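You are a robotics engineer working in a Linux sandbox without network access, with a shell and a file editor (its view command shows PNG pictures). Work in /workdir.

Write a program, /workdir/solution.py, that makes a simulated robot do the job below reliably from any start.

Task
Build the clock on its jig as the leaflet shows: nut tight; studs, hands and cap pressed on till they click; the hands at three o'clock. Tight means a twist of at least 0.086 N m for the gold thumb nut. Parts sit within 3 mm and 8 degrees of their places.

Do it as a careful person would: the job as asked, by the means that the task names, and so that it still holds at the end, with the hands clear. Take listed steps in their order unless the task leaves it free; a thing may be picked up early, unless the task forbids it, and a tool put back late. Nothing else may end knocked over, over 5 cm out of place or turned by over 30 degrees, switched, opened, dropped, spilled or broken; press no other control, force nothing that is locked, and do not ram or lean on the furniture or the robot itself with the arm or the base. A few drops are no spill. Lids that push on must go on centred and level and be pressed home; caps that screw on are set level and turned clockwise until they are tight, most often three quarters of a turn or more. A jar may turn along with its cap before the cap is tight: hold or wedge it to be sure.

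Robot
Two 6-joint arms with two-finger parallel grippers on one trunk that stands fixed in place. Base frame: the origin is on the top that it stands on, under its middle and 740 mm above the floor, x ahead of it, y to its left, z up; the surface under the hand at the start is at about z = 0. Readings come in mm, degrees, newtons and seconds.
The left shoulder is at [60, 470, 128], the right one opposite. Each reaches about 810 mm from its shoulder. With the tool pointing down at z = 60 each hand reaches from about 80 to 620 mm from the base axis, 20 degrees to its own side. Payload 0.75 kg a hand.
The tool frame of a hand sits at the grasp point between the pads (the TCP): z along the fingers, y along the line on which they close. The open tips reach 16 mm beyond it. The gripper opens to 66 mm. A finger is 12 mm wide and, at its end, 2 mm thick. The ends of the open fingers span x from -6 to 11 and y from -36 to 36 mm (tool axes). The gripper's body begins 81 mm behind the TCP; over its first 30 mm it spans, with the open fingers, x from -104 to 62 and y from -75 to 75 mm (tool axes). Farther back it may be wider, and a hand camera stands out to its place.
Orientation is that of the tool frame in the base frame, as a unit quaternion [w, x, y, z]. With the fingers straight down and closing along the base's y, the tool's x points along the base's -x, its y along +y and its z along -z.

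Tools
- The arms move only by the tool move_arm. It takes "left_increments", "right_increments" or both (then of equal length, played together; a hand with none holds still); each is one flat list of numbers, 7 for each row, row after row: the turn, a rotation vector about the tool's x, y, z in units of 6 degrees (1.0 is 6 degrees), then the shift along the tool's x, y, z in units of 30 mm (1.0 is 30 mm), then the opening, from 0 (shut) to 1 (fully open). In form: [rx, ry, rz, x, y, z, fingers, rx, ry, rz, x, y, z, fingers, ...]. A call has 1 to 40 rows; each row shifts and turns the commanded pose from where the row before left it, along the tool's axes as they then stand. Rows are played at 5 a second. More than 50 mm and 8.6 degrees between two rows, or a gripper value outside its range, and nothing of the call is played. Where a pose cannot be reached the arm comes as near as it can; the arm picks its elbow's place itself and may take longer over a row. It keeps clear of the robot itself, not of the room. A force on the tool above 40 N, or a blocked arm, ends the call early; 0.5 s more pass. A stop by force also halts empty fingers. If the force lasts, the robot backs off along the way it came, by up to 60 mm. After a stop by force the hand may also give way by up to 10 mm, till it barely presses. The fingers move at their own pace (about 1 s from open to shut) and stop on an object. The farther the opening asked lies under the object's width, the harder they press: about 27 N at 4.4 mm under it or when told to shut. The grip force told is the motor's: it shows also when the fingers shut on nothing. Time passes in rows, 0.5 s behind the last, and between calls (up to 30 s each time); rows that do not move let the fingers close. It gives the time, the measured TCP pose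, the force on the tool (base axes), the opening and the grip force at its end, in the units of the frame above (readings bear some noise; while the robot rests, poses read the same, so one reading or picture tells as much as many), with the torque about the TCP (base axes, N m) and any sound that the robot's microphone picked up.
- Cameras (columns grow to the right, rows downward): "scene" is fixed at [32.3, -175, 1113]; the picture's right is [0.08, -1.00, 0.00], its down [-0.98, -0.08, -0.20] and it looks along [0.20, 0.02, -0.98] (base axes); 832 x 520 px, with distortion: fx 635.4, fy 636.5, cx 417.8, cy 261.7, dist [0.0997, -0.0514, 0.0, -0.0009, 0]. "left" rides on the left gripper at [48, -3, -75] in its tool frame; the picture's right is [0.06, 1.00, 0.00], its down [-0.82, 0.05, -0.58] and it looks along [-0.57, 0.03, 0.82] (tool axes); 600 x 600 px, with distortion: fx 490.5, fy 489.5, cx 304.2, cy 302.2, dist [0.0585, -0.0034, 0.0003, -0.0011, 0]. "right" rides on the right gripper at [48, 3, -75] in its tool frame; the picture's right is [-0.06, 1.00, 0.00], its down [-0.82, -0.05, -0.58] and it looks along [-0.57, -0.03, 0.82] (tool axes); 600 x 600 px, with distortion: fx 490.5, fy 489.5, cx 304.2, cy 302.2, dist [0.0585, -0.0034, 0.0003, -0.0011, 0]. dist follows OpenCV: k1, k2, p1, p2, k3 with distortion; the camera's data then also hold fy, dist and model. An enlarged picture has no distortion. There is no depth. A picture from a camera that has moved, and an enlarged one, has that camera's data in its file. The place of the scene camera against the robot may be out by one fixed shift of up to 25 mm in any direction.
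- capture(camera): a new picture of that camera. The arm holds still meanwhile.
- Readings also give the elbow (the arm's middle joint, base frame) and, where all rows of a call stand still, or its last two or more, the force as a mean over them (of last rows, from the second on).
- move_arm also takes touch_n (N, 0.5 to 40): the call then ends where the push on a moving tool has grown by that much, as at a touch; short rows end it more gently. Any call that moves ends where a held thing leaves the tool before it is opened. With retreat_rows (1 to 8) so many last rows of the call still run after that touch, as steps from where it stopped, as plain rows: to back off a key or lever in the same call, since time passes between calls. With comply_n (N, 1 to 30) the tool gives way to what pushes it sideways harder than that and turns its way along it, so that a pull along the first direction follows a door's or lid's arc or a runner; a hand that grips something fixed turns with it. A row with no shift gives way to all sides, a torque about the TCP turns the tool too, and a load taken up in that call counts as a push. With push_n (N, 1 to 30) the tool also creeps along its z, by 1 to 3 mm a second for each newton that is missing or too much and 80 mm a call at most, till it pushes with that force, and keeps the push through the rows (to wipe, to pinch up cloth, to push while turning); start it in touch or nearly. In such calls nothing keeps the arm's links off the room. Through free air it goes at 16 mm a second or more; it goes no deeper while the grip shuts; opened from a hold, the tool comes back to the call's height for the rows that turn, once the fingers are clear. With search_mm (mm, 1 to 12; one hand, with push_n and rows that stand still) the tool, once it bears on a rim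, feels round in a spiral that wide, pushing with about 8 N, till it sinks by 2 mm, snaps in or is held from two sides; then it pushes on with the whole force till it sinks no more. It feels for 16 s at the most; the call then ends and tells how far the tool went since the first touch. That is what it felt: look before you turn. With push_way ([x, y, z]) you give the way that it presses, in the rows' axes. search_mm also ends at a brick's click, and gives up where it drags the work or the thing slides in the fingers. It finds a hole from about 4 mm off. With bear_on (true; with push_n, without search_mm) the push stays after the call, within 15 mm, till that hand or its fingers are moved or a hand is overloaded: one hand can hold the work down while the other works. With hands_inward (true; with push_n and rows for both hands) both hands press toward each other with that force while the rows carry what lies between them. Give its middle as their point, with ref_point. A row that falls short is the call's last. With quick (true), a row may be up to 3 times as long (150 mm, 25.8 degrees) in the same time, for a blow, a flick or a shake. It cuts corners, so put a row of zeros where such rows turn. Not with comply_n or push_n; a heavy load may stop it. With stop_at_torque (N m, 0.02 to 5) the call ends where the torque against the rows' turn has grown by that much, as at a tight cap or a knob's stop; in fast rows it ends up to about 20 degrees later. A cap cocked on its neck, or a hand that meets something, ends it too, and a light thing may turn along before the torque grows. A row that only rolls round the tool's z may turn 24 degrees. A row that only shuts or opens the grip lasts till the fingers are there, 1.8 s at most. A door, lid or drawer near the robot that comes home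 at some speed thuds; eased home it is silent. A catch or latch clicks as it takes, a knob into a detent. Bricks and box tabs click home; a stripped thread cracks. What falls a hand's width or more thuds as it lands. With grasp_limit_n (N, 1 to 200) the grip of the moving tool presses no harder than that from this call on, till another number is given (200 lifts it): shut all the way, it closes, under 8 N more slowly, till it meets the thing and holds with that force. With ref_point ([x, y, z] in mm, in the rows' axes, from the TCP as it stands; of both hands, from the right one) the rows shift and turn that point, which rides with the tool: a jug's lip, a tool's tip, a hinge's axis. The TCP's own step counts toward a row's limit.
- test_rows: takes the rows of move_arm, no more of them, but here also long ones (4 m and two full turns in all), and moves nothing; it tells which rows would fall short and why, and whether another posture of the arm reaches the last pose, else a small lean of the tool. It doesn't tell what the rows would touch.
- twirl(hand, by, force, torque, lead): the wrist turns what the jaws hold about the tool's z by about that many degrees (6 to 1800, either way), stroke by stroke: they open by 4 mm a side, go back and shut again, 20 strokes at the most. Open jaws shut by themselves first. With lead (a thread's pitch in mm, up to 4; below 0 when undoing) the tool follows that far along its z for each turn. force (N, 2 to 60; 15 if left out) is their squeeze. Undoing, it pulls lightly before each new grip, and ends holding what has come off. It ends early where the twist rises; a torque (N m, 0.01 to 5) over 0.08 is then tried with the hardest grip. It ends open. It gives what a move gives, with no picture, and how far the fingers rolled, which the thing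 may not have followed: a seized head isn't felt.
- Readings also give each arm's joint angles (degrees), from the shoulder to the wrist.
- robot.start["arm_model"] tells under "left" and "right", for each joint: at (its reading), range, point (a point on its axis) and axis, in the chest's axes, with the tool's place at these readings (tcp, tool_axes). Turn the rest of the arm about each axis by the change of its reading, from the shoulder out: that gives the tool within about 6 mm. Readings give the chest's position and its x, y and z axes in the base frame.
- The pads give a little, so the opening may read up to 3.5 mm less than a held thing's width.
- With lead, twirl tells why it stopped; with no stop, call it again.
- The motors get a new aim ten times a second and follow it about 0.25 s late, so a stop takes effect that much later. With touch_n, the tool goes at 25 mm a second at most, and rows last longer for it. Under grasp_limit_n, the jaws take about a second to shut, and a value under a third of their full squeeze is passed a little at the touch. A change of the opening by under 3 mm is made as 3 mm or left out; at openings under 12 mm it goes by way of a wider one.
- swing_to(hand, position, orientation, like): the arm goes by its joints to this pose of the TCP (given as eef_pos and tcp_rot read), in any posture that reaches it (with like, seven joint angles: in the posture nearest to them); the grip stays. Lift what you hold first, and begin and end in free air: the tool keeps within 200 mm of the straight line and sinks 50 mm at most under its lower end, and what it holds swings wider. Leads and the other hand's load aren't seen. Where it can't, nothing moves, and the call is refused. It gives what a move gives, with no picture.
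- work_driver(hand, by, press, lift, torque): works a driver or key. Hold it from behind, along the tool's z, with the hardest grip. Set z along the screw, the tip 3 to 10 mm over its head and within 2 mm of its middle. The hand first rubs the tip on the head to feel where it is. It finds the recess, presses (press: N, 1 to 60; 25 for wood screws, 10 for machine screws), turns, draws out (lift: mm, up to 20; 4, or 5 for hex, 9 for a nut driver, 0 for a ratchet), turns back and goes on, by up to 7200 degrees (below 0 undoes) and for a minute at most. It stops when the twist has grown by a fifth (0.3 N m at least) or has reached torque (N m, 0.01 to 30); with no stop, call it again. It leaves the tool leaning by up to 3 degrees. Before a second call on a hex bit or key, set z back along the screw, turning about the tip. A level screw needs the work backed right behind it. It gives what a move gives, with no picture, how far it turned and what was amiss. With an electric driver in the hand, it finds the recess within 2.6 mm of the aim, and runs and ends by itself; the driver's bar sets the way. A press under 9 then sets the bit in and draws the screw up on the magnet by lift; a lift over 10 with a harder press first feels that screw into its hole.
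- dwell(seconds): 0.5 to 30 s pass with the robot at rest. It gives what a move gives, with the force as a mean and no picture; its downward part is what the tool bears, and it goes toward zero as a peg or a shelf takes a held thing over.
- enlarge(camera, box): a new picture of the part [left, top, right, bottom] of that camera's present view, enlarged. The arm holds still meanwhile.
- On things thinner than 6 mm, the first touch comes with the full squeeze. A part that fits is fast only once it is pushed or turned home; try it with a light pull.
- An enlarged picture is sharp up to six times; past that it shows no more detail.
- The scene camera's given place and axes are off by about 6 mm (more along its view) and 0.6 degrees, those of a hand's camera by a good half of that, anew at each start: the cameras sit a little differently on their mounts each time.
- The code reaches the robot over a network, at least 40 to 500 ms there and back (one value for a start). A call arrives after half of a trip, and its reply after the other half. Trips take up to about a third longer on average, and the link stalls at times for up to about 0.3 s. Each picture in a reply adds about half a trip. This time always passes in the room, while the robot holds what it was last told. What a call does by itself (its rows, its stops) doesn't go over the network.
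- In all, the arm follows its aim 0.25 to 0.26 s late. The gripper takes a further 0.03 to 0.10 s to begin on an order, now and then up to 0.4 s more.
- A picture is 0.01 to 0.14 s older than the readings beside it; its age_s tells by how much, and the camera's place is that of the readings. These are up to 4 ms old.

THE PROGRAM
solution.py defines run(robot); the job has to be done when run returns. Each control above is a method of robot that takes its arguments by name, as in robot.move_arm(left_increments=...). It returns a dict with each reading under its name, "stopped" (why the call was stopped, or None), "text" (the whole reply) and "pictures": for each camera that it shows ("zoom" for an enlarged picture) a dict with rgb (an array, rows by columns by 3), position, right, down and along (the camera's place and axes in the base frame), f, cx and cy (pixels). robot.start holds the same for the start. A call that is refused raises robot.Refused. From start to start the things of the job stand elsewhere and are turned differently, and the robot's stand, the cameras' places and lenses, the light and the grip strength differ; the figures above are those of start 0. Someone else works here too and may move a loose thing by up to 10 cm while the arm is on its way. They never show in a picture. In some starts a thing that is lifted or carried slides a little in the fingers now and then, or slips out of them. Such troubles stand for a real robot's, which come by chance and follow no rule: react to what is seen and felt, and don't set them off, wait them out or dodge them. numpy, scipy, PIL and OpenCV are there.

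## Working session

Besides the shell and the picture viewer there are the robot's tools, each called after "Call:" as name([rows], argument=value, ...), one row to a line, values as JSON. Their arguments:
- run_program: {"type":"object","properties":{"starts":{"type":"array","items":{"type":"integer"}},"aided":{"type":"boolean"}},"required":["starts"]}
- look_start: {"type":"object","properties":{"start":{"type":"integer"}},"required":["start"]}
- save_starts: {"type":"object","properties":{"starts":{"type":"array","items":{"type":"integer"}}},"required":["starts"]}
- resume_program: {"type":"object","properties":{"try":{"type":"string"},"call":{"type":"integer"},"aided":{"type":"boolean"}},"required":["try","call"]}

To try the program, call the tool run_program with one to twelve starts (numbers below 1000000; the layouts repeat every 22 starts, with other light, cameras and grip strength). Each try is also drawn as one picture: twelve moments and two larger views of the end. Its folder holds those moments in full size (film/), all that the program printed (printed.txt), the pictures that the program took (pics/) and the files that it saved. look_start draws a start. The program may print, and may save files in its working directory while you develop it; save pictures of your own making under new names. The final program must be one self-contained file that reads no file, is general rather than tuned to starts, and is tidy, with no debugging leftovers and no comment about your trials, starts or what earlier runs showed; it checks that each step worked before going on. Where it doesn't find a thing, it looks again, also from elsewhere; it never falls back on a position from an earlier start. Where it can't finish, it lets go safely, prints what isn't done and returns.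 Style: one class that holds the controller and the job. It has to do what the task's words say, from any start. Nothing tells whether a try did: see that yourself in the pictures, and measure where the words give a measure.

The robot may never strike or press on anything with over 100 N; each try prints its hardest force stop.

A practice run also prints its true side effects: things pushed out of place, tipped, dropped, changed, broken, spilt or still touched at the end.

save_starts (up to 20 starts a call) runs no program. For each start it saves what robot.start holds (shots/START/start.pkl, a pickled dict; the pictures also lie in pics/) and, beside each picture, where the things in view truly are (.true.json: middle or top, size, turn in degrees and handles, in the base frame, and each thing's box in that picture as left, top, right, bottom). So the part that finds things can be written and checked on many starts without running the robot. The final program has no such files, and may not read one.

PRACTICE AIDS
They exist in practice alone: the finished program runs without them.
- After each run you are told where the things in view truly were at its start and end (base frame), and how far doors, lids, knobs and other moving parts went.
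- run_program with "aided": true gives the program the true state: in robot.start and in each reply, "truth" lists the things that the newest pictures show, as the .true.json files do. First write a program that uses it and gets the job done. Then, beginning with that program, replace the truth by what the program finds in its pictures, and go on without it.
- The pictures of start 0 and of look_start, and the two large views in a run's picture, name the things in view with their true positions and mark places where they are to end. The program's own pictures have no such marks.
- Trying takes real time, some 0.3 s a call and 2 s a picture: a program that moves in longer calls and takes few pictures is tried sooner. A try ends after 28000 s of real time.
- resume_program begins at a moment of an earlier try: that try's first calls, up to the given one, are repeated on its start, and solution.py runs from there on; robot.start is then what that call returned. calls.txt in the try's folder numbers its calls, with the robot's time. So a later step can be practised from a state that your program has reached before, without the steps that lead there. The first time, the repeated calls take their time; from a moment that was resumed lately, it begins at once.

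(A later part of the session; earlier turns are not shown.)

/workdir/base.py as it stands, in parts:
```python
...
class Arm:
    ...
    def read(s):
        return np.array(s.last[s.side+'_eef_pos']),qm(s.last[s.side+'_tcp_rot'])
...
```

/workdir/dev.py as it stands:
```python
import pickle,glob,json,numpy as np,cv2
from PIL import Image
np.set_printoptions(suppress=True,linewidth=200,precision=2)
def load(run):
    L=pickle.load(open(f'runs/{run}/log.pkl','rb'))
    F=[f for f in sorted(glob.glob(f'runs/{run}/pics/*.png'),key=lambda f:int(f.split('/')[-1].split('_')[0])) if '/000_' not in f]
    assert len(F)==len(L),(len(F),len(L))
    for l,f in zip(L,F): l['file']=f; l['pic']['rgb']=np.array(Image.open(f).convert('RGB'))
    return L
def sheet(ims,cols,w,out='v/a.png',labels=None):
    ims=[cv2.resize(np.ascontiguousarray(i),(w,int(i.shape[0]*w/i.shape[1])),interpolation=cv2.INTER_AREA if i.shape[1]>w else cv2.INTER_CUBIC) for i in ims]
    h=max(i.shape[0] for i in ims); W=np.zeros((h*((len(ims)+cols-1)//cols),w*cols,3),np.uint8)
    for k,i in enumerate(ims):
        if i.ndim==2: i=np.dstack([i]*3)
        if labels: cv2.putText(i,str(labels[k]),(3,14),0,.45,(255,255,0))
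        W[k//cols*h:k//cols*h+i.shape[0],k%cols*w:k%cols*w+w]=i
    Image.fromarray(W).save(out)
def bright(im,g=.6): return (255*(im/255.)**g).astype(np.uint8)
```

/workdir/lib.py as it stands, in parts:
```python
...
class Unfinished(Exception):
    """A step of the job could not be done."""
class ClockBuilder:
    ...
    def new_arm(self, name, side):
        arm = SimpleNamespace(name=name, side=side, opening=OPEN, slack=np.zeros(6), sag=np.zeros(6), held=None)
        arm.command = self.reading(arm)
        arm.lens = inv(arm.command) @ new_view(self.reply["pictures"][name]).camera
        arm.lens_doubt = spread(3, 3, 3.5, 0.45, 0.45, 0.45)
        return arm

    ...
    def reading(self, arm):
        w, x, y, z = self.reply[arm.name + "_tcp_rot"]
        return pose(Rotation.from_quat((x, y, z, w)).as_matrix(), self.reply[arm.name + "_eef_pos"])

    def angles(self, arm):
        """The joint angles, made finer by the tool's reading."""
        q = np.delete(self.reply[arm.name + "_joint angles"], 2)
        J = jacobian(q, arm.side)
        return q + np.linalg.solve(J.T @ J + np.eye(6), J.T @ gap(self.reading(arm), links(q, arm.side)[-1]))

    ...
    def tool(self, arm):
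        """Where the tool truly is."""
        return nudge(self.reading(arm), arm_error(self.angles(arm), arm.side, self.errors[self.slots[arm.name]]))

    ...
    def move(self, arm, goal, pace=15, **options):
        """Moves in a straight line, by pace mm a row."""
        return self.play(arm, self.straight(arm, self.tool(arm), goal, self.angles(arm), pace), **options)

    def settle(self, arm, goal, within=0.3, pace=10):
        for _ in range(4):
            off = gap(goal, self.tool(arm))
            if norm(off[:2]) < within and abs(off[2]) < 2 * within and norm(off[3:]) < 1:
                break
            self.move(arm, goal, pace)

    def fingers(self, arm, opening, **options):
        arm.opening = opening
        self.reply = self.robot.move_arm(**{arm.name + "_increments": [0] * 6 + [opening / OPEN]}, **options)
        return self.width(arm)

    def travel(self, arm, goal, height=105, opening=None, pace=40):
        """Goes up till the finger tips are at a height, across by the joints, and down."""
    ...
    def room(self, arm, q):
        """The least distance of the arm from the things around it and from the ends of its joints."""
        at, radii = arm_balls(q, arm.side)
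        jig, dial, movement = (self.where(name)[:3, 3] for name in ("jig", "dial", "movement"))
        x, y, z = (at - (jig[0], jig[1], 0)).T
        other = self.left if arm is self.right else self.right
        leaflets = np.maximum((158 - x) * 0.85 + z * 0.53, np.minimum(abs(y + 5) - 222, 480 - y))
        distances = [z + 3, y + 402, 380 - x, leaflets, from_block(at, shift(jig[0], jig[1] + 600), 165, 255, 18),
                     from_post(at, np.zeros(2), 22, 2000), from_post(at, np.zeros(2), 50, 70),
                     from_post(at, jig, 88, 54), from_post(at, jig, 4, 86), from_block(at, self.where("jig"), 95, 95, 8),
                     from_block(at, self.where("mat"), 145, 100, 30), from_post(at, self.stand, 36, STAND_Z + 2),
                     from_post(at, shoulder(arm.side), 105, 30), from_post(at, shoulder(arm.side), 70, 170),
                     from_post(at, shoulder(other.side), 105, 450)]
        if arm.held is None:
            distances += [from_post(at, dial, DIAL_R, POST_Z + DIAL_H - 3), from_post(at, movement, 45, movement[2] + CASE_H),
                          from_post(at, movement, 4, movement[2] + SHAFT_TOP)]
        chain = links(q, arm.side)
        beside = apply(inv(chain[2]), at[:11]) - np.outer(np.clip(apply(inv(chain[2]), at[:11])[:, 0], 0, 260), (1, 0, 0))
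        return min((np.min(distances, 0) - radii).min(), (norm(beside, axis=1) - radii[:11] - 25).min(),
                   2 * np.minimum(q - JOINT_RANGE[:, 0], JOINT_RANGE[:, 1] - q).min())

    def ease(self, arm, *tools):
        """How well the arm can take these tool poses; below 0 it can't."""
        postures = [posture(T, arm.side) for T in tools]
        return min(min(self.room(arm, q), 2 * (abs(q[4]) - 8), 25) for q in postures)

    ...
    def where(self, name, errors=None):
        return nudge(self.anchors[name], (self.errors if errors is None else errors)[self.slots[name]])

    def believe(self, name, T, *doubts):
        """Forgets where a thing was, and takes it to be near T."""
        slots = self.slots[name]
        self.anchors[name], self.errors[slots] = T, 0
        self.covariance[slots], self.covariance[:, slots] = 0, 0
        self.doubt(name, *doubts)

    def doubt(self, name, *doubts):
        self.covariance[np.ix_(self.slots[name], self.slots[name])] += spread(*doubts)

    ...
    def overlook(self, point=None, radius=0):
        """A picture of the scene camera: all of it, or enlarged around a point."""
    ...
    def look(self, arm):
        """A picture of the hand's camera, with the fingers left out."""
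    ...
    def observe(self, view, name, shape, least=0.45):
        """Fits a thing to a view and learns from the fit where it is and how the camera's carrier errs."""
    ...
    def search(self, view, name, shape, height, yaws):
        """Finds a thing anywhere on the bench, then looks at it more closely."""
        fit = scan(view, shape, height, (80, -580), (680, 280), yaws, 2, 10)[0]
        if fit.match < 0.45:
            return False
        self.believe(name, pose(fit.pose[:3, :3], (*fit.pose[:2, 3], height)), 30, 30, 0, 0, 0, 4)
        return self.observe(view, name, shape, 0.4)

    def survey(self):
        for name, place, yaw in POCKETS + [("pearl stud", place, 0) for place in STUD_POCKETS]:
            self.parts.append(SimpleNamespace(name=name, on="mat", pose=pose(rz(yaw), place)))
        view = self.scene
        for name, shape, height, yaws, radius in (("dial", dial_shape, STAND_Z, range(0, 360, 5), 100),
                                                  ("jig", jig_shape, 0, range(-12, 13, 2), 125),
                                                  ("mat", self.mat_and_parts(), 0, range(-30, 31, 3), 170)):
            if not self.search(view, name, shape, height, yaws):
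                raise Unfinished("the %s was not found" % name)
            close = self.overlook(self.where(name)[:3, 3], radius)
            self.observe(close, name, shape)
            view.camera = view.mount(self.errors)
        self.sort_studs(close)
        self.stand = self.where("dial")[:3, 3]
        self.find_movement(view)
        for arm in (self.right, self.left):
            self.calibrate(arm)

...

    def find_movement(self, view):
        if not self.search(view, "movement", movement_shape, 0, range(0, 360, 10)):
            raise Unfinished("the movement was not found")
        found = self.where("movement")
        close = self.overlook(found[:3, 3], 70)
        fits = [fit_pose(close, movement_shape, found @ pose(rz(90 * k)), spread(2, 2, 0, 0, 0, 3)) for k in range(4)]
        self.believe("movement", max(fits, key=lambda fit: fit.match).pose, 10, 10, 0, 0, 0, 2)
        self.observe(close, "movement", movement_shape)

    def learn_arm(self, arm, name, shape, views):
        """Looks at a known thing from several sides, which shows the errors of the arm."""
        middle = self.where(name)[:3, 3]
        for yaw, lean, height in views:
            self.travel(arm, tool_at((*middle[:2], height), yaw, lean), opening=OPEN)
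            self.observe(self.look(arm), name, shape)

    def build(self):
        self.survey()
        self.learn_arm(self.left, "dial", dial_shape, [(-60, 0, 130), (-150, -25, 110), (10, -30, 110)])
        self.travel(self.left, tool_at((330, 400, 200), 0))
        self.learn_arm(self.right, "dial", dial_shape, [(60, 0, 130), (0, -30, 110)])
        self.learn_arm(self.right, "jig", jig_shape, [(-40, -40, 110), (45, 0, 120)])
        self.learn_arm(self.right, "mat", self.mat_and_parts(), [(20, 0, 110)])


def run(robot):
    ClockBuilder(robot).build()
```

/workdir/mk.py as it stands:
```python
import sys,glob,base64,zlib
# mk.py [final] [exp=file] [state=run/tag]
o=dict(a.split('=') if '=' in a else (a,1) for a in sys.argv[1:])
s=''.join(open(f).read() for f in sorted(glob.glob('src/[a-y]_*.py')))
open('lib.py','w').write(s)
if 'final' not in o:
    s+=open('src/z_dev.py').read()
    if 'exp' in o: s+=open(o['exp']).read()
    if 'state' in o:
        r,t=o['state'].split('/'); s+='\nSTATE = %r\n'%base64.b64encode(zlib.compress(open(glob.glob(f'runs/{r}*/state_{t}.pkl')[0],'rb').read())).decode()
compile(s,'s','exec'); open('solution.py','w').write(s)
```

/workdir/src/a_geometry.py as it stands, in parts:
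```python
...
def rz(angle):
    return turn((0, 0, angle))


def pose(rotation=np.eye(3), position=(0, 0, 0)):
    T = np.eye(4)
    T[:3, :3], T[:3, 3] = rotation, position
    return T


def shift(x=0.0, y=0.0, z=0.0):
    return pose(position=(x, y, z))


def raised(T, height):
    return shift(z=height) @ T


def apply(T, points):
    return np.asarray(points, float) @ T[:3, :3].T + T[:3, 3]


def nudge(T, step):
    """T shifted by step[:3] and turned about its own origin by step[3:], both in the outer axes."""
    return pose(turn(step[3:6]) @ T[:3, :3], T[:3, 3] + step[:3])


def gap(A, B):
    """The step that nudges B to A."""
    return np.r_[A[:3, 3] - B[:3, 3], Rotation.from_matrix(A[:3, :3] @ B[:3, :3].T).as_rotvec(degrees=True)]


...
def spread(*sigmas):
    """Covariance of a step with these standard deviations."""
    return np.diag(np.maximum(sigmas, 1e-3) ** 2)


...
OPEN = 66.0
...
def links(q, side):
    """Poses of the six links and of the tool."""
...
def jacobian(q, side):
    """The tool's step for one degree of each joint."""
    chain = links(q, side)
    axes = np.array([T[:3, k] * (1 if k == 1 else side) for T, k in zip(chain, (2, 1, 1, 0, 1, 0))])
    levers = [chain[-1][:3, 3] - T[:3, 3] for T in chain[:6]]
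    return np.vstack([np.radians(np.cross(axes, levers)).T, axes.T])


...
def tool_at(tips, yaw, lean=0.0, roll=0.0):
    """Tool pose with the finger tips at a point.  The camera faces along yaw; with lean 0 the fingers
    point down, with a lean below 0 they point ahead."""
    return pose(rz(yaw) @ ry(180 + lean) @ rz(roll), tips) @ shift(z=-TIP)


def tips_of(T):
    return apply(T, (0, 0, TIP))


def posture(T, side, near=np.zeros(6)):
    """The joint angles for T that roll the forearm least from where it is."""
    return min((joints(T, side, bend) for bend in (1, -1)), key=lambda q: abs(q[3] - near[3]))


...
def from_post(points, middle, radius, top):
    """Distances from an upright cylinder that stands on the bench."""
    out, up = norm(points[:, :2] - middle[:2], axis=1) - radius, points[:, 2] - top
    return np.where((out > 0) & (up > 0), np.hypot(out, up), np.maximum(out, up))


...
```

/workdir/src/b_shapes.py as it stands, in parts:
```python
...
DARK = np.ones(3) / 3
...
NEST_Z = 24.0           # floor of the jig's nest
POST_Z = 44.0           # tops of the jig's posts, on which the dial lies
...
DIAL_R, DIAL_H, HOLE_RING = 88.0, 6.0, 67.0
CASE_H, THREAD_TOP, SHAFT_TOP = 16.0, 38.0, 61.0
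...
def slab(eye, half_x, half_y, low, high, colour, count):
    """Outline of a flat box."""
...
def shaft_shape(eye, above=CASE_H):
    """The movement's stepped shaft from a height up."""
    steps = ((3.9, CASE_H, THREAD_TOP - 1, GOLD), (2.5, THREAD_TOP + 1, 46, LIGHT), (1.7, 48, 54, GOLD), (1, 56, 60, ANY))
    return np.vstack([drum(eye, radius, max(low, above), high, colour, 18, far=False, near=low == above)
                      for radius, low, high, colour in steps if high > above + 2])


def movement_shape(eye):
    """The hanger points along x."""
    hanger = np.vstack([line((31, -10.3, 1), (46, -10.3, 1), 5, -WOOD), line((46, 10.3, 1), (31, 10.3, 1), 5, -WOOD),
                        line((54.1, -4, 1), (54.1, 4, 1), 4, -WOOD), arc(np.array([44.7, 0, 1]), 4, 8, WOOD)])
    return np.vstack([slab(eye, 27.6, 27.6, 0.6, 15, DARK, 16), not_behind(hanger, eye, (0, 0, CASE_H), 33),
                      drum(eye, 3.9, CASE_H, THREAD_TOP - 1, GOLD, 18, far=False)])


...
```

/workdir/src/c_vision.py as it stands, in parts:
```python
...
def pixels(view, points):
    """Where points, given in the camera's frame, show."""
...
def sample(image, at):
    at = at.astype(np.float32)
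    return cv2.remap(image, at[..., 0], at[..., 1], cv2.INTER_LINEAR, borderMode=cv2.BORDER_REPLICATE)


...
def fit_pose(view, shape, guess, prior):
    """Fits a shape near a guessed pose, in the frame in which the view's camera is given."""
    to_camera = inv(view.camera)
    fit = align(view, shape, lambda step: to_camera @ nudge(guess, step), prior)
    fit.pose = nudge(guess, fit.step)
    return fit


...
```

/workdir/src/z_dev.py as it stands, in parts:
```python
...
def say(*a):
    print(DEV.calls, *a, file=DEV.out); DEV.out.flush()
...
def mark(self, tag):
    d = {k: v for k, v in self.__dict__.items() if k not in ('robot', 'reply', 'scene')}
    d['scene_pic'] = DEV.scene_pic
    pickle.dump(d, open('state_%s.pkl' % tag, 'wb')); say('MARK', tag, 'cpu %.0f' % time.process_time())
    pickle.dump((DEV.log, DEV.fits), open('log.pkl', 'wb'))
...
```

View /workdir/v/a.png

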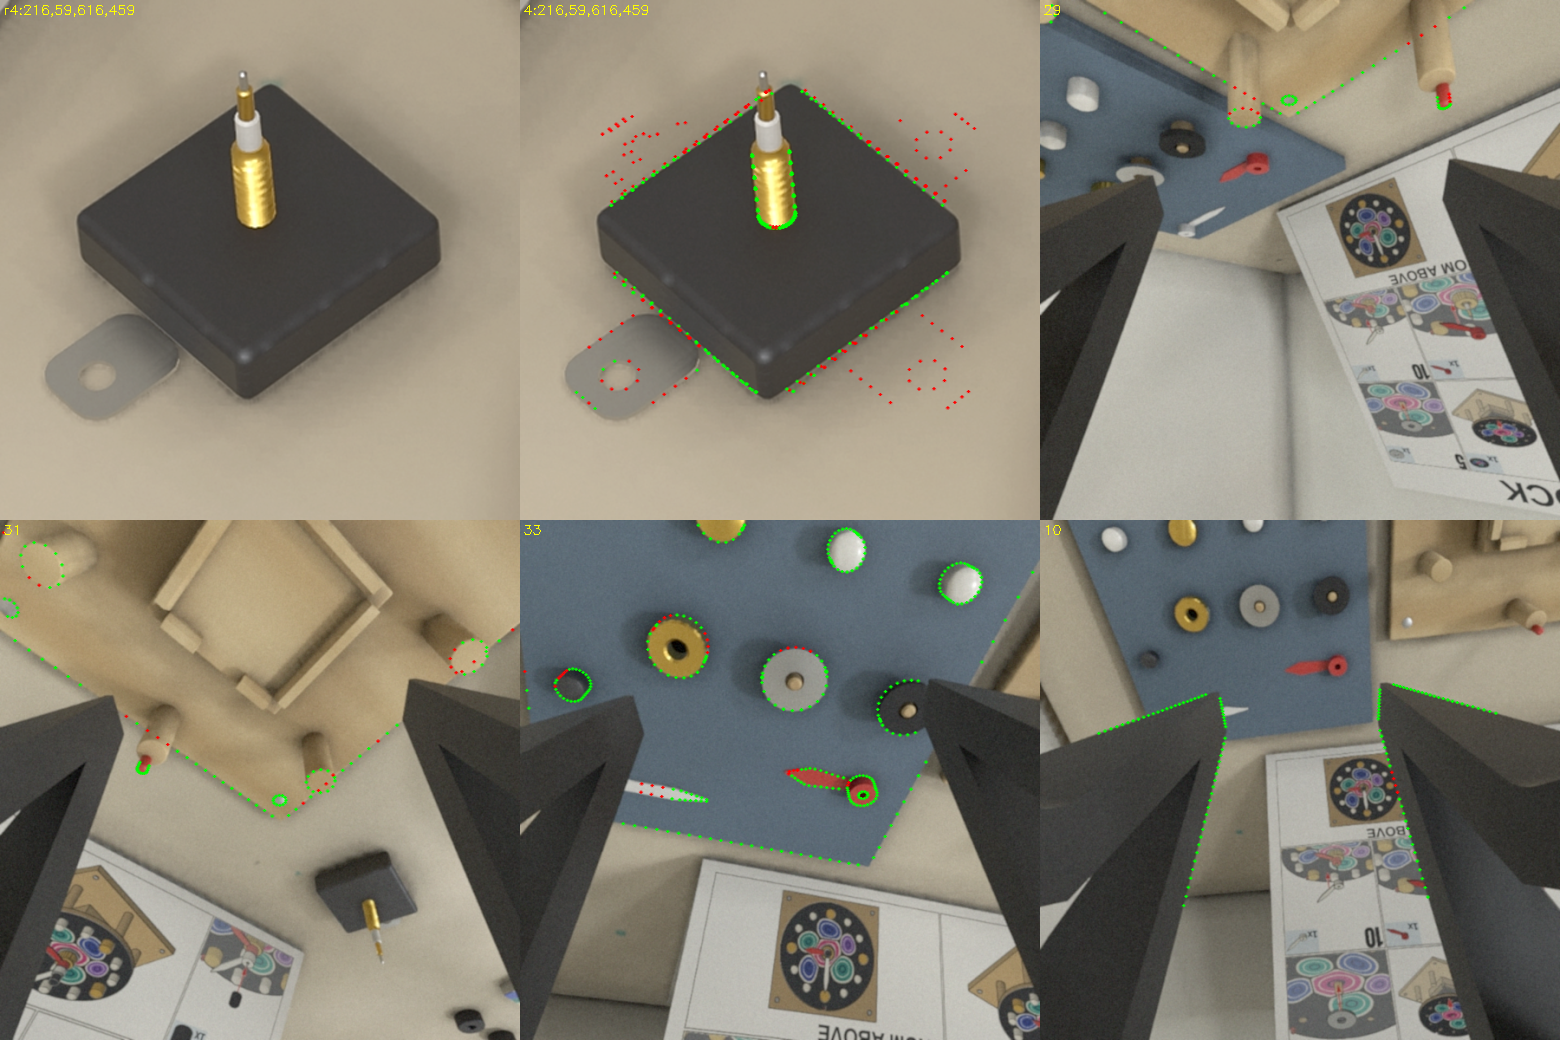

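```bash
cd /workdir && cat > ed.py <<'E'
def sub(f,a,b,n=1):
    f=[x for x in __import__('glob').glob('src/%s_*.py'%f)][0]; s=open(f).read(); assert s.count(a)>=1,('missing',a); assert n!=1 or s.count(a)==1,('many',a); open(f,'w').write(s.replace(a,b))
def fn(f,name,new):
    """replace a function or method (up to the next def/section at the same indent)"""
    import re
    f=[x for x in __import__('glob').glob('src/%s_*.py'%f)][0]; s=open(f).read()
    m=re.search(r'^( *)def %s\('%name,s,re.M); assert m,name
    e=re.compile(r'^ {0,%d}\S'%len(m.group(1)),re.M).search(s,s.index('\n',m.start())); end=e.start() if e else len(s)
    tail=s[m.start():end]; tail=tail[len(tail.rstrip()):]
    open(f,'w').write(s[:m.start()]+(new.strip('\n').rstrip()+tail if new.strip() else '')+s[end:])
E
python3 - <<'E'
from ed import *
sub('a','''def tips_of(T):''','''def backed(T, distance):
    """The tool drawn back so that its camera keeps in view what lay between the finger tips."""
    return T @ shift(x=max(0.3 * distance - 9, 0), z=-distance)


def tips_of(T):''')
fn('b','movement_shape','''
def movement_shape(eye):
    """The hanger points along x."""
    return np.vstack([slab(eye, 27.6, 27.6, 0.6, 15, DARK, 16), shaft_shape(eye)])
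''')
sub('d','''        if arm.held is None:
            distances += [from_post(at, dial, DIAL_R, POST_Z + DIAL_H - 3), from_post(at, movement, 45, movement[2] + CASE_H),
                          from_post(at, movement, 4, movement[2] + SHAFT_TOP)]
''','''        if arm.busy != "dial":
            distances.append(from_post(at, dial, DIAL_R, dial[2] + DIAL_H))
        if arm.busy != "movement":
            distances += [from_post(at, movement, 45, movement[2] + CASE_H), from_post(at, movement, 4, movement[2] + SHAFT_TOP)]
''')
sub('d','held=None','busy=None')
fn('e','find_movement','''
    def find_movement(self, view):
        if not self.search(view, "movement", movement_shape, 0, range(0, 90, 6)):
            raise Unfinished("the movement was not found")
        close = self.overlook(self.where("movement")[:3, 3], 70)
        self.doubt("movement", 1, 1, 5, 0, 0, 1)
        self.observe(close, "movement", movement_shape)
        found = self.where("movement")

        def hanger(turned):
            T = inv(close.camera) @ found @ pose(rz(turned))
            on, *beside = (sample(close.image, pixels(close, apply(T, [[(x, y, 1) for x in range(40, 49) for y in ys]])))[0].mean(0)
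                           for ys in ((-7, 7), (14, 16), (-14, -16)))
            return min(abs(np.log(on / off)).mean() + 3 * np.log(on / off) @ (-1, 0, 1) for off in beside)

        self.anchors["movement"] = self.anchors["movement"] @ pose(rz(max((0, 90, 180, 270), key=hanger)))
''')
fn('e','learn_arm','''
    def learn_arm(self, arm, name, shape, views):
        """Looks at a known thing from several sides, which shows the errors of the arm."""
        for yaw, lean, distance in views:
            self.travel(arm, backed(tool_at((*self.where(name)[:2, 3], 40), yaw, lean), distance), opening=OPEN)
            self.observe(self.look(arm), name, shape)

    def park(self, arm):
        self.travel(arm, tool_at((300, -380 * arm.side, 170), 20 * arm.side))

    # ---------------------------------------------------------------------------------- movement

    def movement_grip(self, yaw, lean):
        return tool_at(apply(self.where("movement"), (0, 0, 28)), yaw, lean) @ shift(z=3)

    def seat_movement(self):
        def merit(option):
            arm, yaw, lean = option
            arm.busy = "movement"
            take = self.movement_grip(yaw, lean)
            put = raised(self.where("jig"), NEST_Z) @ inv(self.where("movement")) @ take
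            return self.ease(arm, take, put) + lean / 10

        arm, yaw, lean = max(itertools.product((self.right, self.left), range(-180, 180, 10), (0, -20, -35, -45, -55)), key=merit)
        say('plan', arm.name, yaw, lean, merit((arm, yaw, lean)))
        self.travel(arm, backed(self.movement_grip(yaw, lean), 80), opening=OPEN)
        self.doubt("movement", 2, 2, 2, 0, 0, 2)
        self.observe(self.look(arm), "movement", movement_shape)
        self.move(arm, backed(self.movement_grip(yaw, lean), 25))
        self.observe(self.look(arm), "movement", movement_shape)
        self.move(arm, self.movement_grip(yaw, lean), 10, opening=30)
        self.observe(self.look(arm), "movement", movement_shape)
        self.settle(arm, self.movement_grip(yaw, lean))
        self.fingers(arm, 0)
        grip = inv(self.tool(arm)) @ self.where("movement")
        self.move(arm, raised(self.tool(arm), 20))
        fit = fit_pose(self.look_in_hand(arm), movement_shape, grip, spread(2, 1, 2, 3, 5, 3))
        say('held', fit.match, fit.step)
        nest = raised(self.where("jig"), NEST_Z)
        self.travel(arm, raised(nest, 30) @ inv(fit.pose), 110)
        self.observe(self.look(arm), "jig", jig_shape)
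        fit = fit_pose(self.look_in_hand(arm), movement_shape, grip, spread(2, 1, 2, 3, 5, 3))
        say('held', fit.match, fit.step)
        grip = fit.pose
        self.settle(arm, raised(nest, 12) @ inv(grip))
        self.believe("movement", self.tool(arm) @ grip, 3, 3, 2, 2, 2, 3)
        self.observe(self.overlook(nest[:3, 3], 110), "movement", movement_shape, 0.3)
        self.look(arm)
        self.move(arm, nest @ inv(grip), 5, free=False)
        self.look(arm)
        self.fingers(arm, 30)
        self.move(arm, backed(self.tool(arm), 70), opening=OPEN)
        self.believe("movement", nest, 2, 2, 1, 2, 2, 3)
        view = self.look(arm)
        self.observe(view, "jig", jig_shape)
        self.observe(view, "movement", movement_shape)
        self.park(arm)
        view = self.overlook(nest[:3, 3], 110)
        self.observe(view, "jig", jig_shape)
        self.observe(view, "movement", movement_shape)
        self.left.busy = self.right.busy = None

    def look_in_hand(self, arm):
        view = self.look(arm)
        view.camera = arm.lens
        return view
''')
fn('e','build','''
    def build(self):
        self.survey()
        self.learn_arm(self.left, "dial", dial_shape, [(-60, 0, 90), (-130, -35, 90), (0, -35, 90)])
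        self.park(self.left)
        self.learn_arm(self.right, "dial", dial_shape, [(60, 0, 90), (0, -35, 90)])
        self.learn_arm(self.right, "jig", jig_shape, [(-40, -35, 120), (45, 0, 120)])
        self.park(self.right)
        mark(self, 'surveyed')
        self.seat_movement()
''')
E
python3 mk.py
```

```text
(no output)
```

Call:
run_program(starts=[0,8])

```text
start 0: the program ran to its end; ended at 97 s after 61 calls; force stops 0; side effects: none; picture: runs/009_start0/film.png
truly, at the start (base frame, mm): clock movement middle [436.0, 119.0, 30.0], turned -3.0 degrees; poured dial middle [261.0, -19.0, 43.0], turned -41.0 degrees; rubber washer middle [340.0, -316.0, 22.0], turned 98.0 degrees; steel washer middle [347.0, -369.0, 21.0], turned 98.0 degrees; gold thumb nut middle [354.0, -421.0, 16.0], turned 98.0 degrees; gold stud middle [261.0, -472.0, 14.0], turned 98.0 degrees; gold stud middle [300.0, -418.0, 14.0], turned 98.0 degrees; gold stud middle [203.0, -383.0, 14.0], turned 98.0 degrees; gold stud middle [209.0, -430.0, 14.0], turned 98.0 degrees; pearl stud middle [196.0, -335.0, 14.0], turned 98.0 degrees; pearl stud middle [248.0, -376.0, 14.0], turned 98.0 degrees; pearl stud middle [216.0, -478.0, 14.0], turned 98.0 degrees; pearl stud middle [288.0, -323.0, 14.0], turned 98.0 degrees; pearl stud middle [255.0, -424.0, 14.0], turned 98.0 degrees; pearl stud middle [307.0, -465.0, 14.0], turned 98.0 degrees; pearl stud middle [294.0, -370.0, 14.0], turned 98.0 degrees
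truly, at the end (base frame, mm): clock movement middle [311.0, -185.0, 56.0], turned -90.0 degrees; poured dial middle [261.0, -19.0, 43.0], turned -41.0 degrees; rubber washer middle [340.0, -316.0, 22.0], turned 98.0 degrees; steel washer middle [347.0, -369.0, 21.0], turned 98.0 degrees; gold thumb nut middle [354.0, -421.0, 16.0], turned 98.0 degrees; gold stud middle [261.0, -472.0, 14.0], turned 98.0 degrees; gold stud middle [300.0, -418.0, 14.0], turned 98.0 degrees; gold stud middle [203.0, -383.0, 14.0], turned 98.0 degrees; gold stud middle [209.0, -430.0, 14.0], turned 98.0 degrees; pearl stud middle [196.0, -335.0, 14.0], turned 98.0 degrees; pearl stud middle [248.0, -376.0, 14.0], turned 98.0 degrees; pearl stud middle [216.0, -478.0, 14.0], turned 98.0 degrees; pearl stud middle [288.0, -323.0, 14.0], turned 98.0 degrees; pearl stud middle [255.0, -424.0, 14.0], turned 98.0 degrees; pearl stud middle [307.0, -465.0, 14.0], turned 98.0 degrees; pearl stud middle [294.0, -370.0, 14.0], turned 98.0 degrees

start 8: the program ran to its end; ended at 92 s after 61 calls; force stops 0; side effects: none; picture: runs/009_start8/film.png
truly, at the start (base frame, mm): clock movement middle [407.0, 14.0, 30.0], turned -19.0 degrees; poured dial middle [190.0, 42.0, 43.0], turned -72.0 degrees; rubber washer middle [351.0, -325.0, 22.0], turned 92.0 degrees; steel washer middle [353.0, -379.0, 21.0], turned 92.0 degrees; gold thumb nut middle [355.0, -431.0, 16.0], turned 92.0 degrees; gold stud middle [257.0, -473.0, 14.0], turned 92.0 degrees; gold stud middle [301.0, -423.0, 14.0], turned 92.0 degrees; gold stud middle [208.0, -379.0, 14.0], turned 92.0 degrees; gold stud middle [209.0, -426.0, 14.0], turned 92.0 degrees; pearl stud middle [206.0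, -331.0, 14.0], turned 92.0 degrees; pearl stud middle [254.0, -377.0, 14.0], turned 92.0 degrees; pearl stud middle [211.0, -474.0, 14.0], turned 92.0 degrees; pearl stud middle [298.0, -327.0, 14.0], turned 92.0 degrees; pearl stud middle [255.0, -425.0, 14.0], turned 92.0 degrees; pearl stud middle [303.0, -471.0, 14.0], turned 92.0 degrees; pearl stud middle [300.0, -375.0, 14.0], turned 92.0 degrees
truly, at the end (base frame, mm): clock movement middle [312.0, -185.0, 56.0], turned -90.0 degrees; poured dial middle [190.0, 42.0, 43.0], turned -72.0 degrees; rubber washer middle [351.0, -325.0, 22.0], turned 92.0 degrees; steel washer middle [353.0, -379.0, 21.0], turned 92.0 degrees; gold thumb nut middle [355.0, -431.0, 16.0], turned 92.0 degrees; gold stud middle [257.0, -473.0, 14.0], turned 92.0 degrees; gold stud middle [301.0, -423.0, 14.0], turned 92.0 degrees; gold stud middle [208.0, -379.0, 14.0], turned 92.0 degrees; gold stud middle [209.0, -426.0, 14.0], turned 92.0 degrees; pearl stud middle [206.0, -331.0, 14.0], turned 92.0 degrees; pearl stud middle [254.0, -377.0, 14.0], turned 92.0 degrees; pearl stud middle [211.0, -474.0, 14.0], turned 92.0 degrees; pearl stud middle [298.0, -327.0, 14.0], turned 92.0 degrees; pearl stud middle [255.0, -425.0, 14.0], turned 92.0 degrees; pearl stud middle [303.0, -471.0, 14.0], turned 92.0 degrees; pearl stud middle [300.0, -375.0, 14.0], turned 92.0 degrees
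```

```bash
cd /workdir && for s in 0 8; do grep 'scene movement' runs/009_start$s/out.txt | head -2; sed -n '/MARK surv/,$p' runs/009_start$s/out.txt | cut -c1-200; done
```

```text
3 see scene movement True m0.85 n130 s0.6 [0.4 1.  1.8 0.  0.1 0.2] [418.7 106.4  -0. ] y-2.5 t0.0
4 see scene movement True m0.84 n130 s1.9 [-0.6 -0.7  9.2 -0.1 -0.   0.3] [420.  106.   -4.2] y-2.8 t0.0
32 MARK surveyed cpu 26
32 plan right 60 -35 21.5
33 66s travel/seat_movement r n14 tips [401.5  60.   74.4] err [-2.2  4.  -4.2] 0.9 F [0 2 4] w 65.8
34 see right movement True m0.93 n130 s1.4 [-0.2  3.2  0.2  0.1  0.1  0.2] [433.1 105.8  -2.4] y87.1 t0.0
35 68s seat_movement/build r n4 tips [432.5  90.9  41.4] err [ 5.6 -3.9 -2.5] 0.6 F [-10 -14   0] w 65.8
36 see right movement True m0.80 n124 s1.4 [-0.  -0.1 -1.5  0.3  0.1 -0. ] [432.9 105.4  -1.9] y87.1 t0.0
37 69s seat_movement/build r n3 tips [428.7 109.4  22.9] err [-5.1  2.6 -0.8] 0.1 F [-10 -15   1] w 29.6
38 see right movement True m0.80 n112 s2.0 [-0.1  0.6 -1.2  0.2  0.1  0.1] [432.9 105.2  -1.4] y87.2 t0.0
39 70s settle/seat_movement r n1 tips [439.2 104.4  23.2] err [ 5.5 -2.2 -0.9] 0.1 F [-11 -16   1] w 29.6
40 71s settle/seat_movement r n1 tips [433.4 107.1  18.8] err [-0.3  0.5 -5.3] 0.1 F [13 17  0] w 29.9
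41 72s settle/seat_movement r n1 tips [432.4 106.2  19. ] err [-1.3 -0.4 -5.2] 0.4 F [ 3  4 -4] w 29.6
42 73s settle/seat_movement r n1 tips [432.5 105.2  19.5] err [-1.2 -1.3 -4.6] 0.7 F [ 6 11 -5] w 29.6
43 fingers 0 -> 6.4 26.7
44 75s seat_movement/build r n2 tips [432.7 104.8  36.8] err [-0.  -0.  -3.3] 0.4 F [ 2  3 -8] w 6.4
45 held 0.5777777777777777 [ 0.64  0.16 -0.94  0.45 -1.05 -1.08]
46 81s travel/seat_movement r n18 tips [ 287.9 -191.4   84. ] err [-5.4 -2.9  8.7] 1.8 F [0 2 4] w 6.4
47 see right jig False m0.42 n43 s3.2 [-8.7  3.   3.5 -0.9 -1.  -1.1] [ 292.6 -186.8    0. ] y-0.1 t0.0
48 held 0.6777777777777778 [ 1.32 -0.15 -2.63  0.7  -0.09 -1.03]
49 85s settle/seat_movement r n3 tips [ 296.5 -189.8   56.5] err [ 2.  -1.5  0.3] 0.5 F [-4 -7  1] w 6.4
50 86s settle/seat_movement r n1 tips [ 292.8 -185.5   55.9] err [-1.8  2.7 -0.3] 0.5 F [-3 -6  0] w 6.4
51 87s settle/seat_movement r n1 tips [ 297.1 -191.2   54. ] err [ 2.6 -2.9 -2.2] 0.4 F [ 4  8 -3] w 6.4
52 88s settle/seat_movement r n1 tips [ 292.1 -186.9   55.9] err [-2.5  1.3 -0.4] 0.5 F [ 0  1 -6] w 6.4
53 see scene movement True m0.33 n130 s1.9 [ 2.9  7.  -0.6  0.4 -1.2  0.3] [ 286.7 -187.3   35.2] y0.1 t0.9
55 89s seat_movement/build r n3 tips [ 296.5 -187.6   47.9] err [1.9 0.4 3.8] 1.0 F [0 2 4] w 6.4
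57 fingers 30 -> 30.2 0.0
58 92s seat_movement/build r n5 tips [ 252.4 -168.5   95. ] err [ 0.1 -1.1 -3.3] 0.3 F [ 1  2 -8] w 66.1
59 see right jig True m0.87 n125 s0.9 [ 0.1  0.2 -1.2  0.1 -0.1 -0. ] [ 295.9 -184.9    0. ] y-0.0 t0.0
59 see right movement True m0.82 n130 s2.6 [ 2.8  1.6 -2.7  0.2  0.7  0.5] [ 292.6 -185.4   26. ] y0.3 t0.7
60 97s travel/park r n14 tips [ 301.8 -377.1  177.4] err [1.6 2.1 7.2] 1.7 F [8 4 2] w 66.1
61 see scene jig True m0.88 n235 s1.6 [ 0.2 -0.1  3.9  0.1 -0.1  0.1] [ 295.7 -186.5   -0. ] y-0.1 t0.0
61 see scene movement True m0.62 n130 s4.2 [ 1.3 -1.2 -4.3  0.  -0.1  0.1] [ 293.3 -185.9   24.5] y0.2 t0.8
61 MARK end cpu 34
3 see scene movement True m0.90 n130 s0.7 [-0.4 -1.6  4.3 -0.   0.1  0.1] [391.7   9.8  -0. ] y71.1 t0.0
4 see scene movement True m0.95 n130 s4.3 [-0.7  2.  17.5 -0.1  0.4  0.4] [393.    7.9  -2.8] y70.5 t0.0
32 MARK surveyed cpu 24
32 plan right -20 -20 23.0
33 65s travel/seat_movement r n13 tips [374.6  17.3  97.1] err [-1.5  1.4  4.8] 0.6 F [1 4 4] w 66.0
34 see right movement True m0.98 n130 s1.2 [-0.9  0.1  0.9  0.3  0.1  0.2] [414.1   0.4  -3.2] y71.1 t0.0
35 67s seat_movement/build r n5 tips [412.9  -3.9  40. ] err [ 6.  -6.6 -5.5] 1.0 F [1 3 4] w 66.0
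36 see right movement True m0.88 n113 s1.7 [-0.2 -0.5 -1.5  0.2 -0.1 -0.1] [414.1   0.7  -2.7] y71.2 t0.0
37 68s seat_movement/build r n2 tips [411.3   3.1  22.7] err [-3.7  2.7  0.3] 0.3 F [1 1 4] w 30.0
38 see right movement True m0.83 n111 s1.1 [ 0.4  0.6 -0.5  0.   0.1  0.1] [414.1   0.7  -2.6] y71.2 t0.0
39 69s settle/seat_movement r n1 tips [418.4  -2.4  21.6] err [ 3.3 -2.7 -1. ] 0.5 F [6 8 2] w 30.0
40 70s settle/seat_movement r n1 tips [410.8   3.4  21.1] err [-4.2  3.  -1.4] 0.5 F [4 6 1] w 30.0
41 70s settle/seat_movement r n1 tips [419.5  -4.3  20.7] err [ 4.6 -4.5 -1.8] 0.7 F [ -6 -11  -3] w 30.0
42 71s settle/seat_movement r n1 tips [409.6   4.5  23.1] err [-5.4  4.1  0.6] 0.8 F [ -7 -11  -2] w 30.0
43 fingers 0 -> 6.0 31.0
44 74s seat_movement/build r n2 tips [409.9   3.8  31.4] err [ 0.4 -0.9 -8.3] 0.5 F [ 0 -1 -5] w 6.1
45 held 0.7 [-0.46  2.23 -0.07  1.58  0.15  3.86]
46 78s travel/seat_movement r n14 tips [ 309.7 -179.6   84.2] err [ 2.  -2.   7.8] 1.4 F [1 1 3] w 6.1
47 see right jig True m0.91 n47 s1.0 [ 0.   0.6  1.5 -0.3  0.1  0.2] [ 307.7 -184.3    0. ] y0.0 t0.0
48 held 0.7654320987654321 [-0.35  2.2  -0.42  2.01 -0.27  4.75]
49 81s settle/seat_movement r n3 tips [ 305.3 -177.6   58.3] err [-2.3  0.9  0.5] 0.4 F [1 1 4] w 6.1
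50 82s settle/seat_movement r n1 tips [ 309.6 -179.9   56.3] err [ 1.9 -1.2 -1.5] 0.5 F [-5 -8 -1] w 6.1
51 82s settle/seat_movement r n1 tips [ 306.2 -177.1   56.6] err [-1.4  1.6 -1.2] 0.8 F [ 3  5 -1] w 6.1
52 83s settle/seat_movement r n1 tips [ 308.2 -180.7   54.9] err [ 0.6 -2.  -2.9] 0.4 F [ 6  9 -3] w 6.1
53 see scene movement True m0.41 n130 s3.2 [-2.9 -2.5  0.8  2.   5.7 -1.8] [ 310.6 -187.2   33.9] y-2.9 t6.0
55 85s seat_movement/build r n2 tips [ 306.3 -176.6   51.6] err [-1.5  1.9  5.8] 0.6 F [0 0 6] w 6.1
57 fingers 30 -> 30.2 0.0
58 88s seat_movement/build r n5 tips [ 300.1 -141.5  116.4] err [-2.4  0.5  4. ] 0.6 F [ -5 -10  -2] w 66.0
59 see right jig True m0.81 n117 s0.9 [-0.7  0.2 -0.2 -0.2  0.1 -0.1] [ 306.  -183.6    0. ] y0.0 t0.0
59 see right movement True m0.89 n130 s0.5 [-1.3 -0.2  0.2  0.   0.4  0.1] [ 307.4 -184.4   23.8] y0.3 t0.4
60 92s travel/park r n16 tips [ 300.  -379.8  171.4] err [0.5 0.  1.6] 0.8 F [6 2 3] w 66.0
61 see scene jig True m0.93 n231 s0.8 [ 0.2  0.   0.6 -0.   0.  -0. ] [ 306.7 -183.6    0. ] y0.0 t0.0
61 see scene movement True m0.75 n130 s3.4 [-0.4  0.5 -7.8  0.8  0.5 -0.3] [ 307.2 -184.5   23.1] y0.2 t0.9
61 MARK end cpu 30
```

```bash
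cd /workdir && cat > fr.py <<'E'
from dev import *; from lib import *; import sys
log,_=pickle.load(open(glob.glob(f'runs/{sys.argv[1]}/log.pkl')[0],'rb')); lo,hi=int(sys.argv[2]),int(sys.argv[3])
pc=pq=None
for i,(n,k,r) in enumerate(log):
    if 'dev' in r:
        d=r['dev']; s=d['side']; nm='right' if s==1 else 'left'
        c=posture(d['command'],s,d['q']); q=d['q']; J=jacobian(q,s)
        tau=J.T@np.r_[np.array(r[nm+'_contact_force'])*180/np.pi/1000,r[nm+'_moment']]
        if pc is not None and lo<=i<=hi: print(i,'%.1f'%r['time_s'],'dc',(c-pc)[[0,1,2,4]],'dq',(q-pq)[[0,1,2,4]],'c-q',(c-q),'tau',tau)
        pc,pq=c,q
    elif lo<=i<=hi and pq is not None and nm+'_eef_pos' in r: print(i,'%.1f'%r['time_s'],n,np.array(r[nm+'_eef_pos'])-links(pq,s)[-1][:3,3])
E
python3 fr.py 009_start8 33 58; python3 fr.py 009_start0 33 58
```

```text
33 64.8 dc [ 43.59  69.56 -82.72  11.47] dq [ 43.22  70.22 -84.82  13.18] c-q [-0.3  -1.01  2.27  0.29 -1.43  0.51] tau [ 0.4  -2.07 -1.56 -0.09 -0.58 -0.04]
35 66.7 dc [ -4.51   1.17   8.73 -10.13] dq [ -4.65   0.24  10.31 -11.09] c-q [-0.15 -0.09  0.7   0.46 -0.47 -0.06] tau [ 0.51 -2.19 -1.5  -0.17 -0.29 -0.01]
37 67.9 dc [ 0.7   1.29  0.88 -2.61] dq [ 0.44  1.36  0.67 -2.41] c-q [ 0.11 -0.16  0.91  0.29 -0.67  0.16] tau [-0.33 -2.27 -1.39 -0.48 -0.14 -0.02]
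39 68.9 dc [-1.11 -0.74  0.08 -0.15] dq [-0.84  0.03  0.09 -0.15] c-q [-0.16 -0.92  0.9   0.15 -0.67  0.02] tau [ 0.23 -1.75 -2.53 -0.2  -1.73 -0.01]
40 69.7 dc [ 1.08 -0.08 -0.04  0.03] dq [ 0.97  0.01  0.08 -0.1 ] c-q [-0.05 -1.01  0.78  0.29 -0.54 -0.04] tau [ 0.37 -1.04 -1.71 -0.03 -1.2   0.02]
41 70.5 dc [-1.2  -0.15  0.    0.07] dq [-1.22  0.05 -0.08  0.24] c-q [-0.02 -1.21  0.87  0.26 -0.71  0.05] tau [-0.99  2.54  3.38  0.11  2.22 -0.  ]
42 71.3 dc [ 1.36 -0.19  0.08 -0.22] dq [ 1.39 -0.03 -0.33  0.17] c-q [-0.05 -1.37  1.28  0.09 -1.1   0.47] tau [-0.19  1.96  3.2   0.51  2.36  0.01]
43 72.5 move_arm [-0.09  0.33 -3.5 ]
44 73.5 dc [ 0.04 -0.75 -2.36  2.3 ] dq [ 0.03  0.04 -1.61  1.84] c-q [-0.04 -2.16  0.53  0.46 -0.64 -0.06] tau [-0.12  2.91  1.5   0.36 -0.13  0.05]
46 78.0 dc [ -4.87 -32.51  50.59   2.14] dq [ -4.84 -34.66  50.42   1.93] c-q [-0.07 -0.01  0.71  0.11 -0.43  0.03] tau [ 0.01 -1.04 -0.86 -0.25  0.17 -0.  ]
49 80.8 dc [ 1.15  2.26  2.25 -3.53] dq [ 0.89  1.9   2.64 -3.85] c-q [ 0.18  0.35  0.32  0.01 -0.1  -0.34] tau [-0.13 -1.49 -1.09 -0.13  0.25 -0.02]
50 81.6 dc [-0.95  0.37 -1.06  0.52] dq [-0.68  0.67 -0.53  0.33] c-q [-0.09  0.05 -0.21 -0.07  0.09 -0.4 ] tau [-0.32  0.73  2.93  0.42  1.46  0.03]
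51 82.4 dc [ 1.02 -0.99  0.82 -0.27] dq [ 0.79  0.01 -0.02  0.09] c-q [ 0.14 -0.95  0.64  0.16 -0.28 -0.18] tau [ 0.14  0.18 -1.5  -0.14 -1.08 -0.  ]
52 83.1 dc [-1.06 -0.35  0.21 -0.18] dq [-0.65 -0.07  0.46 -0.34] c-q [-0.27 -1.23  0.39  0.34 -0.11  0.13] tau [ 0.5   0.5  -2.78 -0.2  -2.11  0.  ]
55 84.7 dc [ 0.63  1.45  0.59 -1.74] dq [ 0.41  0.02  0.48 -1.44] c-q [-0.04  0.2   0.5   0.2  -0.41 -0.2 ] tau [-0.05 -1.93 -0.97 -0.11  0.61 -0.  ]
57 86.0 move_arm [-0.09  0.01 -1.2 ]
58 87.7 dc [  3.19   0.38 -14.9   13.8 ] dq [  3.14   0.46 -13.92  13.34] c-q [ 0.01  0.12 -0.48  0.47  0.06 -0.19] tau [-0.49  0.64  3.1   0.09  1.79 -0.02]
33 66.1 dc [ 35.76  54.81 -45.66 -42.8 ] dq [ 35.67  55.06 -46.71 -41.98] c-q [-0.03 -0.01  0.78  0.6  -0.82  0.03] tau [ 0.8  -2.55 -1.92  0.06 -0.53 -0.11]
35 67.8 dc [ -0.7   11.47 -15.72   3.4 ] dq [ -0.76  11.84 -15.44   3.64] c-q [ 0.03 -0.37  0.5   0.36 -1.07  0.46] tau [0.42 0.68 3.48 0.11 2.46 0.04]
37 69.2 dc [ 1.3   4.72 -5.47  0.62] dq [ 1.22  4.59 -5.04  0.28] c-q [ 0.11 -0.24  0.08  1.08 -0.73 -0.41] tau [0.09 0.91 3.61 0.07 2.8  0.07]
39 70.2 dc [-1.24  0.02 -0.4   0.55] dq [-1.12  0.41 -0.95  0.69] c-q [-0.01 -0.63  0.63  0.78 -0.87  0.05] tau [ 0.27  1.02  3.9  -0.09  2.92 -0.05]
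40 71.1 dc [ 1.21 -1.04  1.18 -0.33] dq [ 0.62  0.04  0.75 -0.76] c-q [ 0.58 -1.71  1.06  0.66 -0.44  0.13] tau [-1.15 -1.7  -4.62 -0.13 -3.25 -0.01]
41 71.8 dc [-0.74 -0.47 -0.77  0.75] dq [-0.06 -0.09 -0.    0.49] c-q [-0.1  -2.09  0.29  0.58 -0.18  0.13] tau [-0.02  2.18  0.39 -0.15 -0.55 -0.09]
42 72.7 dc [-0.04 -0.43 -0.03  0.05] dq [-0.04 -0.08 -0.04  0.35] c-q [-0.11 -2.43  0.3   0.33 -0.47  0.07] tau [ 0.42  2.1  -0.9   0.13 -1.44  0.  ]
43 73.9 move_arm [ 0.4  -0.18  0.69]
44 74.8 dc [ 0.25 -1.42 -1.28  2.64] dq [-0.02 -0.82 -1.91  3.  ] c-q [ 0.16 -3.03  0.92  0.43 -0.83 -0.16] tau [0.1  4.72 2.16 0.06 0.08 0.05]
46 81.2 dc [ 12.35 -42.39  66.33  19.7 ] dq [ 12.76 -45.6   67.02  19.25] c-q [-0.25  0.19  0.23  0.21 -0.39 -0.07] tau [ 0.29 -1.18 -1.29 -0.16  0.04  0.05]
49 85.1 dc [-0.52  4.96 -0.61 -2.32] dq [-0.55  4.93  0.04 -2.29] c-q [-0.22  0.22 -0.42  0.21 -0.42 -0.15] tau [-0.51  0.24  2.57  0.71  1.67  0.05]
50 85.9 dc [ 1.02 -0.02  0.1  -0.14] dq [ 0.81  0.24 -0.23 -0.  ] c-q [-0.   -0.05 -0.09  0.2  -0.55 -0.29] tau [-0.71  0.38  2.42  0.55  1.46  0.03]
51 86.7 dc [-1.09 -0.87  0.84 -0.03] dq [-0.99  0.01  0.43 -0.22] c-q [-0.1  -0.93  0.33  0.28 -0.36  0.02] tau [ 0.82  0.52 -2.37 -0.43 -1.59 -0.02]
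52 87.5 dc [ 1.23 -0.18 -0.91  0.46] dq [ 1.04 -0.01 -0.38  0.58] c-q [ 0.09 -1.1  -0.2   0.37 -0.48  0.06] tau [ 0.29  1.84  0.8   0.31 -0.59 -0.06]
55 89.4 dc [-0.75  1.42  2.28 -2.27] dq [-0.38  0.08  1.69 -2.41] c-q [-0.28  0.24  0.39  0.28 -0.34  0.03] tau [ 0.41 -1.34 -1.43 -0.28 -0.    0.02]
57 90.7 move_arm [ 0.2  -1.1  -0.82]
58 92.3 dc [ 8.13 -5.49 -6.1  11.54] dq [ 7.84 -3.97 -4.91 11.16] c-q [ 0.01 -1.28 -0.8   0.8   0.05 -0.68] tau [ 0.27  2.39  1.18  0.46 -0.86 -0.05]
```

```bash
cd /workdir && cat > x2.py <<'E'
def main(self):
    arm = self.right; D = []
    def raw(c, n=1):
        rows = []
        aim = links(c, 1)[-1]; step = gap(aim, arm.command)
        count = max(n, int(max(norm(step[:3]) / 40, norm(step[3:]) / 8)) + 1)
        for _ in range(count):
            axes = arm.command[:3, :3].T
            rows.append(np.r_[axes @ step[3:] / count / 6, axes @ step[:3] / count / 30, 1]); arm.command = nudge(arm.command, step / count)
        self.reply = self.robot.move_arm(right_increments=np.ravel(rows).tolist())
        D.append((k, c.copy(), self.angles(arm), self.reply['right_contact_force'], self.reply['right_moment']))
    T = tool_at((330, -350, 200), 20); x, y, z, w = Rotation.from_matrix(T[:3, :3]).as_quat()
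    self.reply = self.robot.swing_to(hand='right', position=T[:3, 3].tolist(), orientation=[w, x, y, z]); arm.command = T
    say(self.reply['text'], gap(self.reading(arm), T))
    for k, T in enumerate((tool_at((260, -400, 130), 20), tool_at((330, -190, 130), 40), tool_at((420, 100, 130), 55, -40))):
        c = posture(T, 1); raw(c)
        for d in [0] + [.2] * 8 + [0] + [-.2] * 18 + [0] + [.2] * 16 + [.05] * 6:
            c = c + d * np.array([1, 1, -1, 1, 1, 1]); raw(c)
    pickle.dump(D, open('fr.pkl', 'wb'))
E
python3 mk.py exp=x2.py
```

```text
(no output)
```

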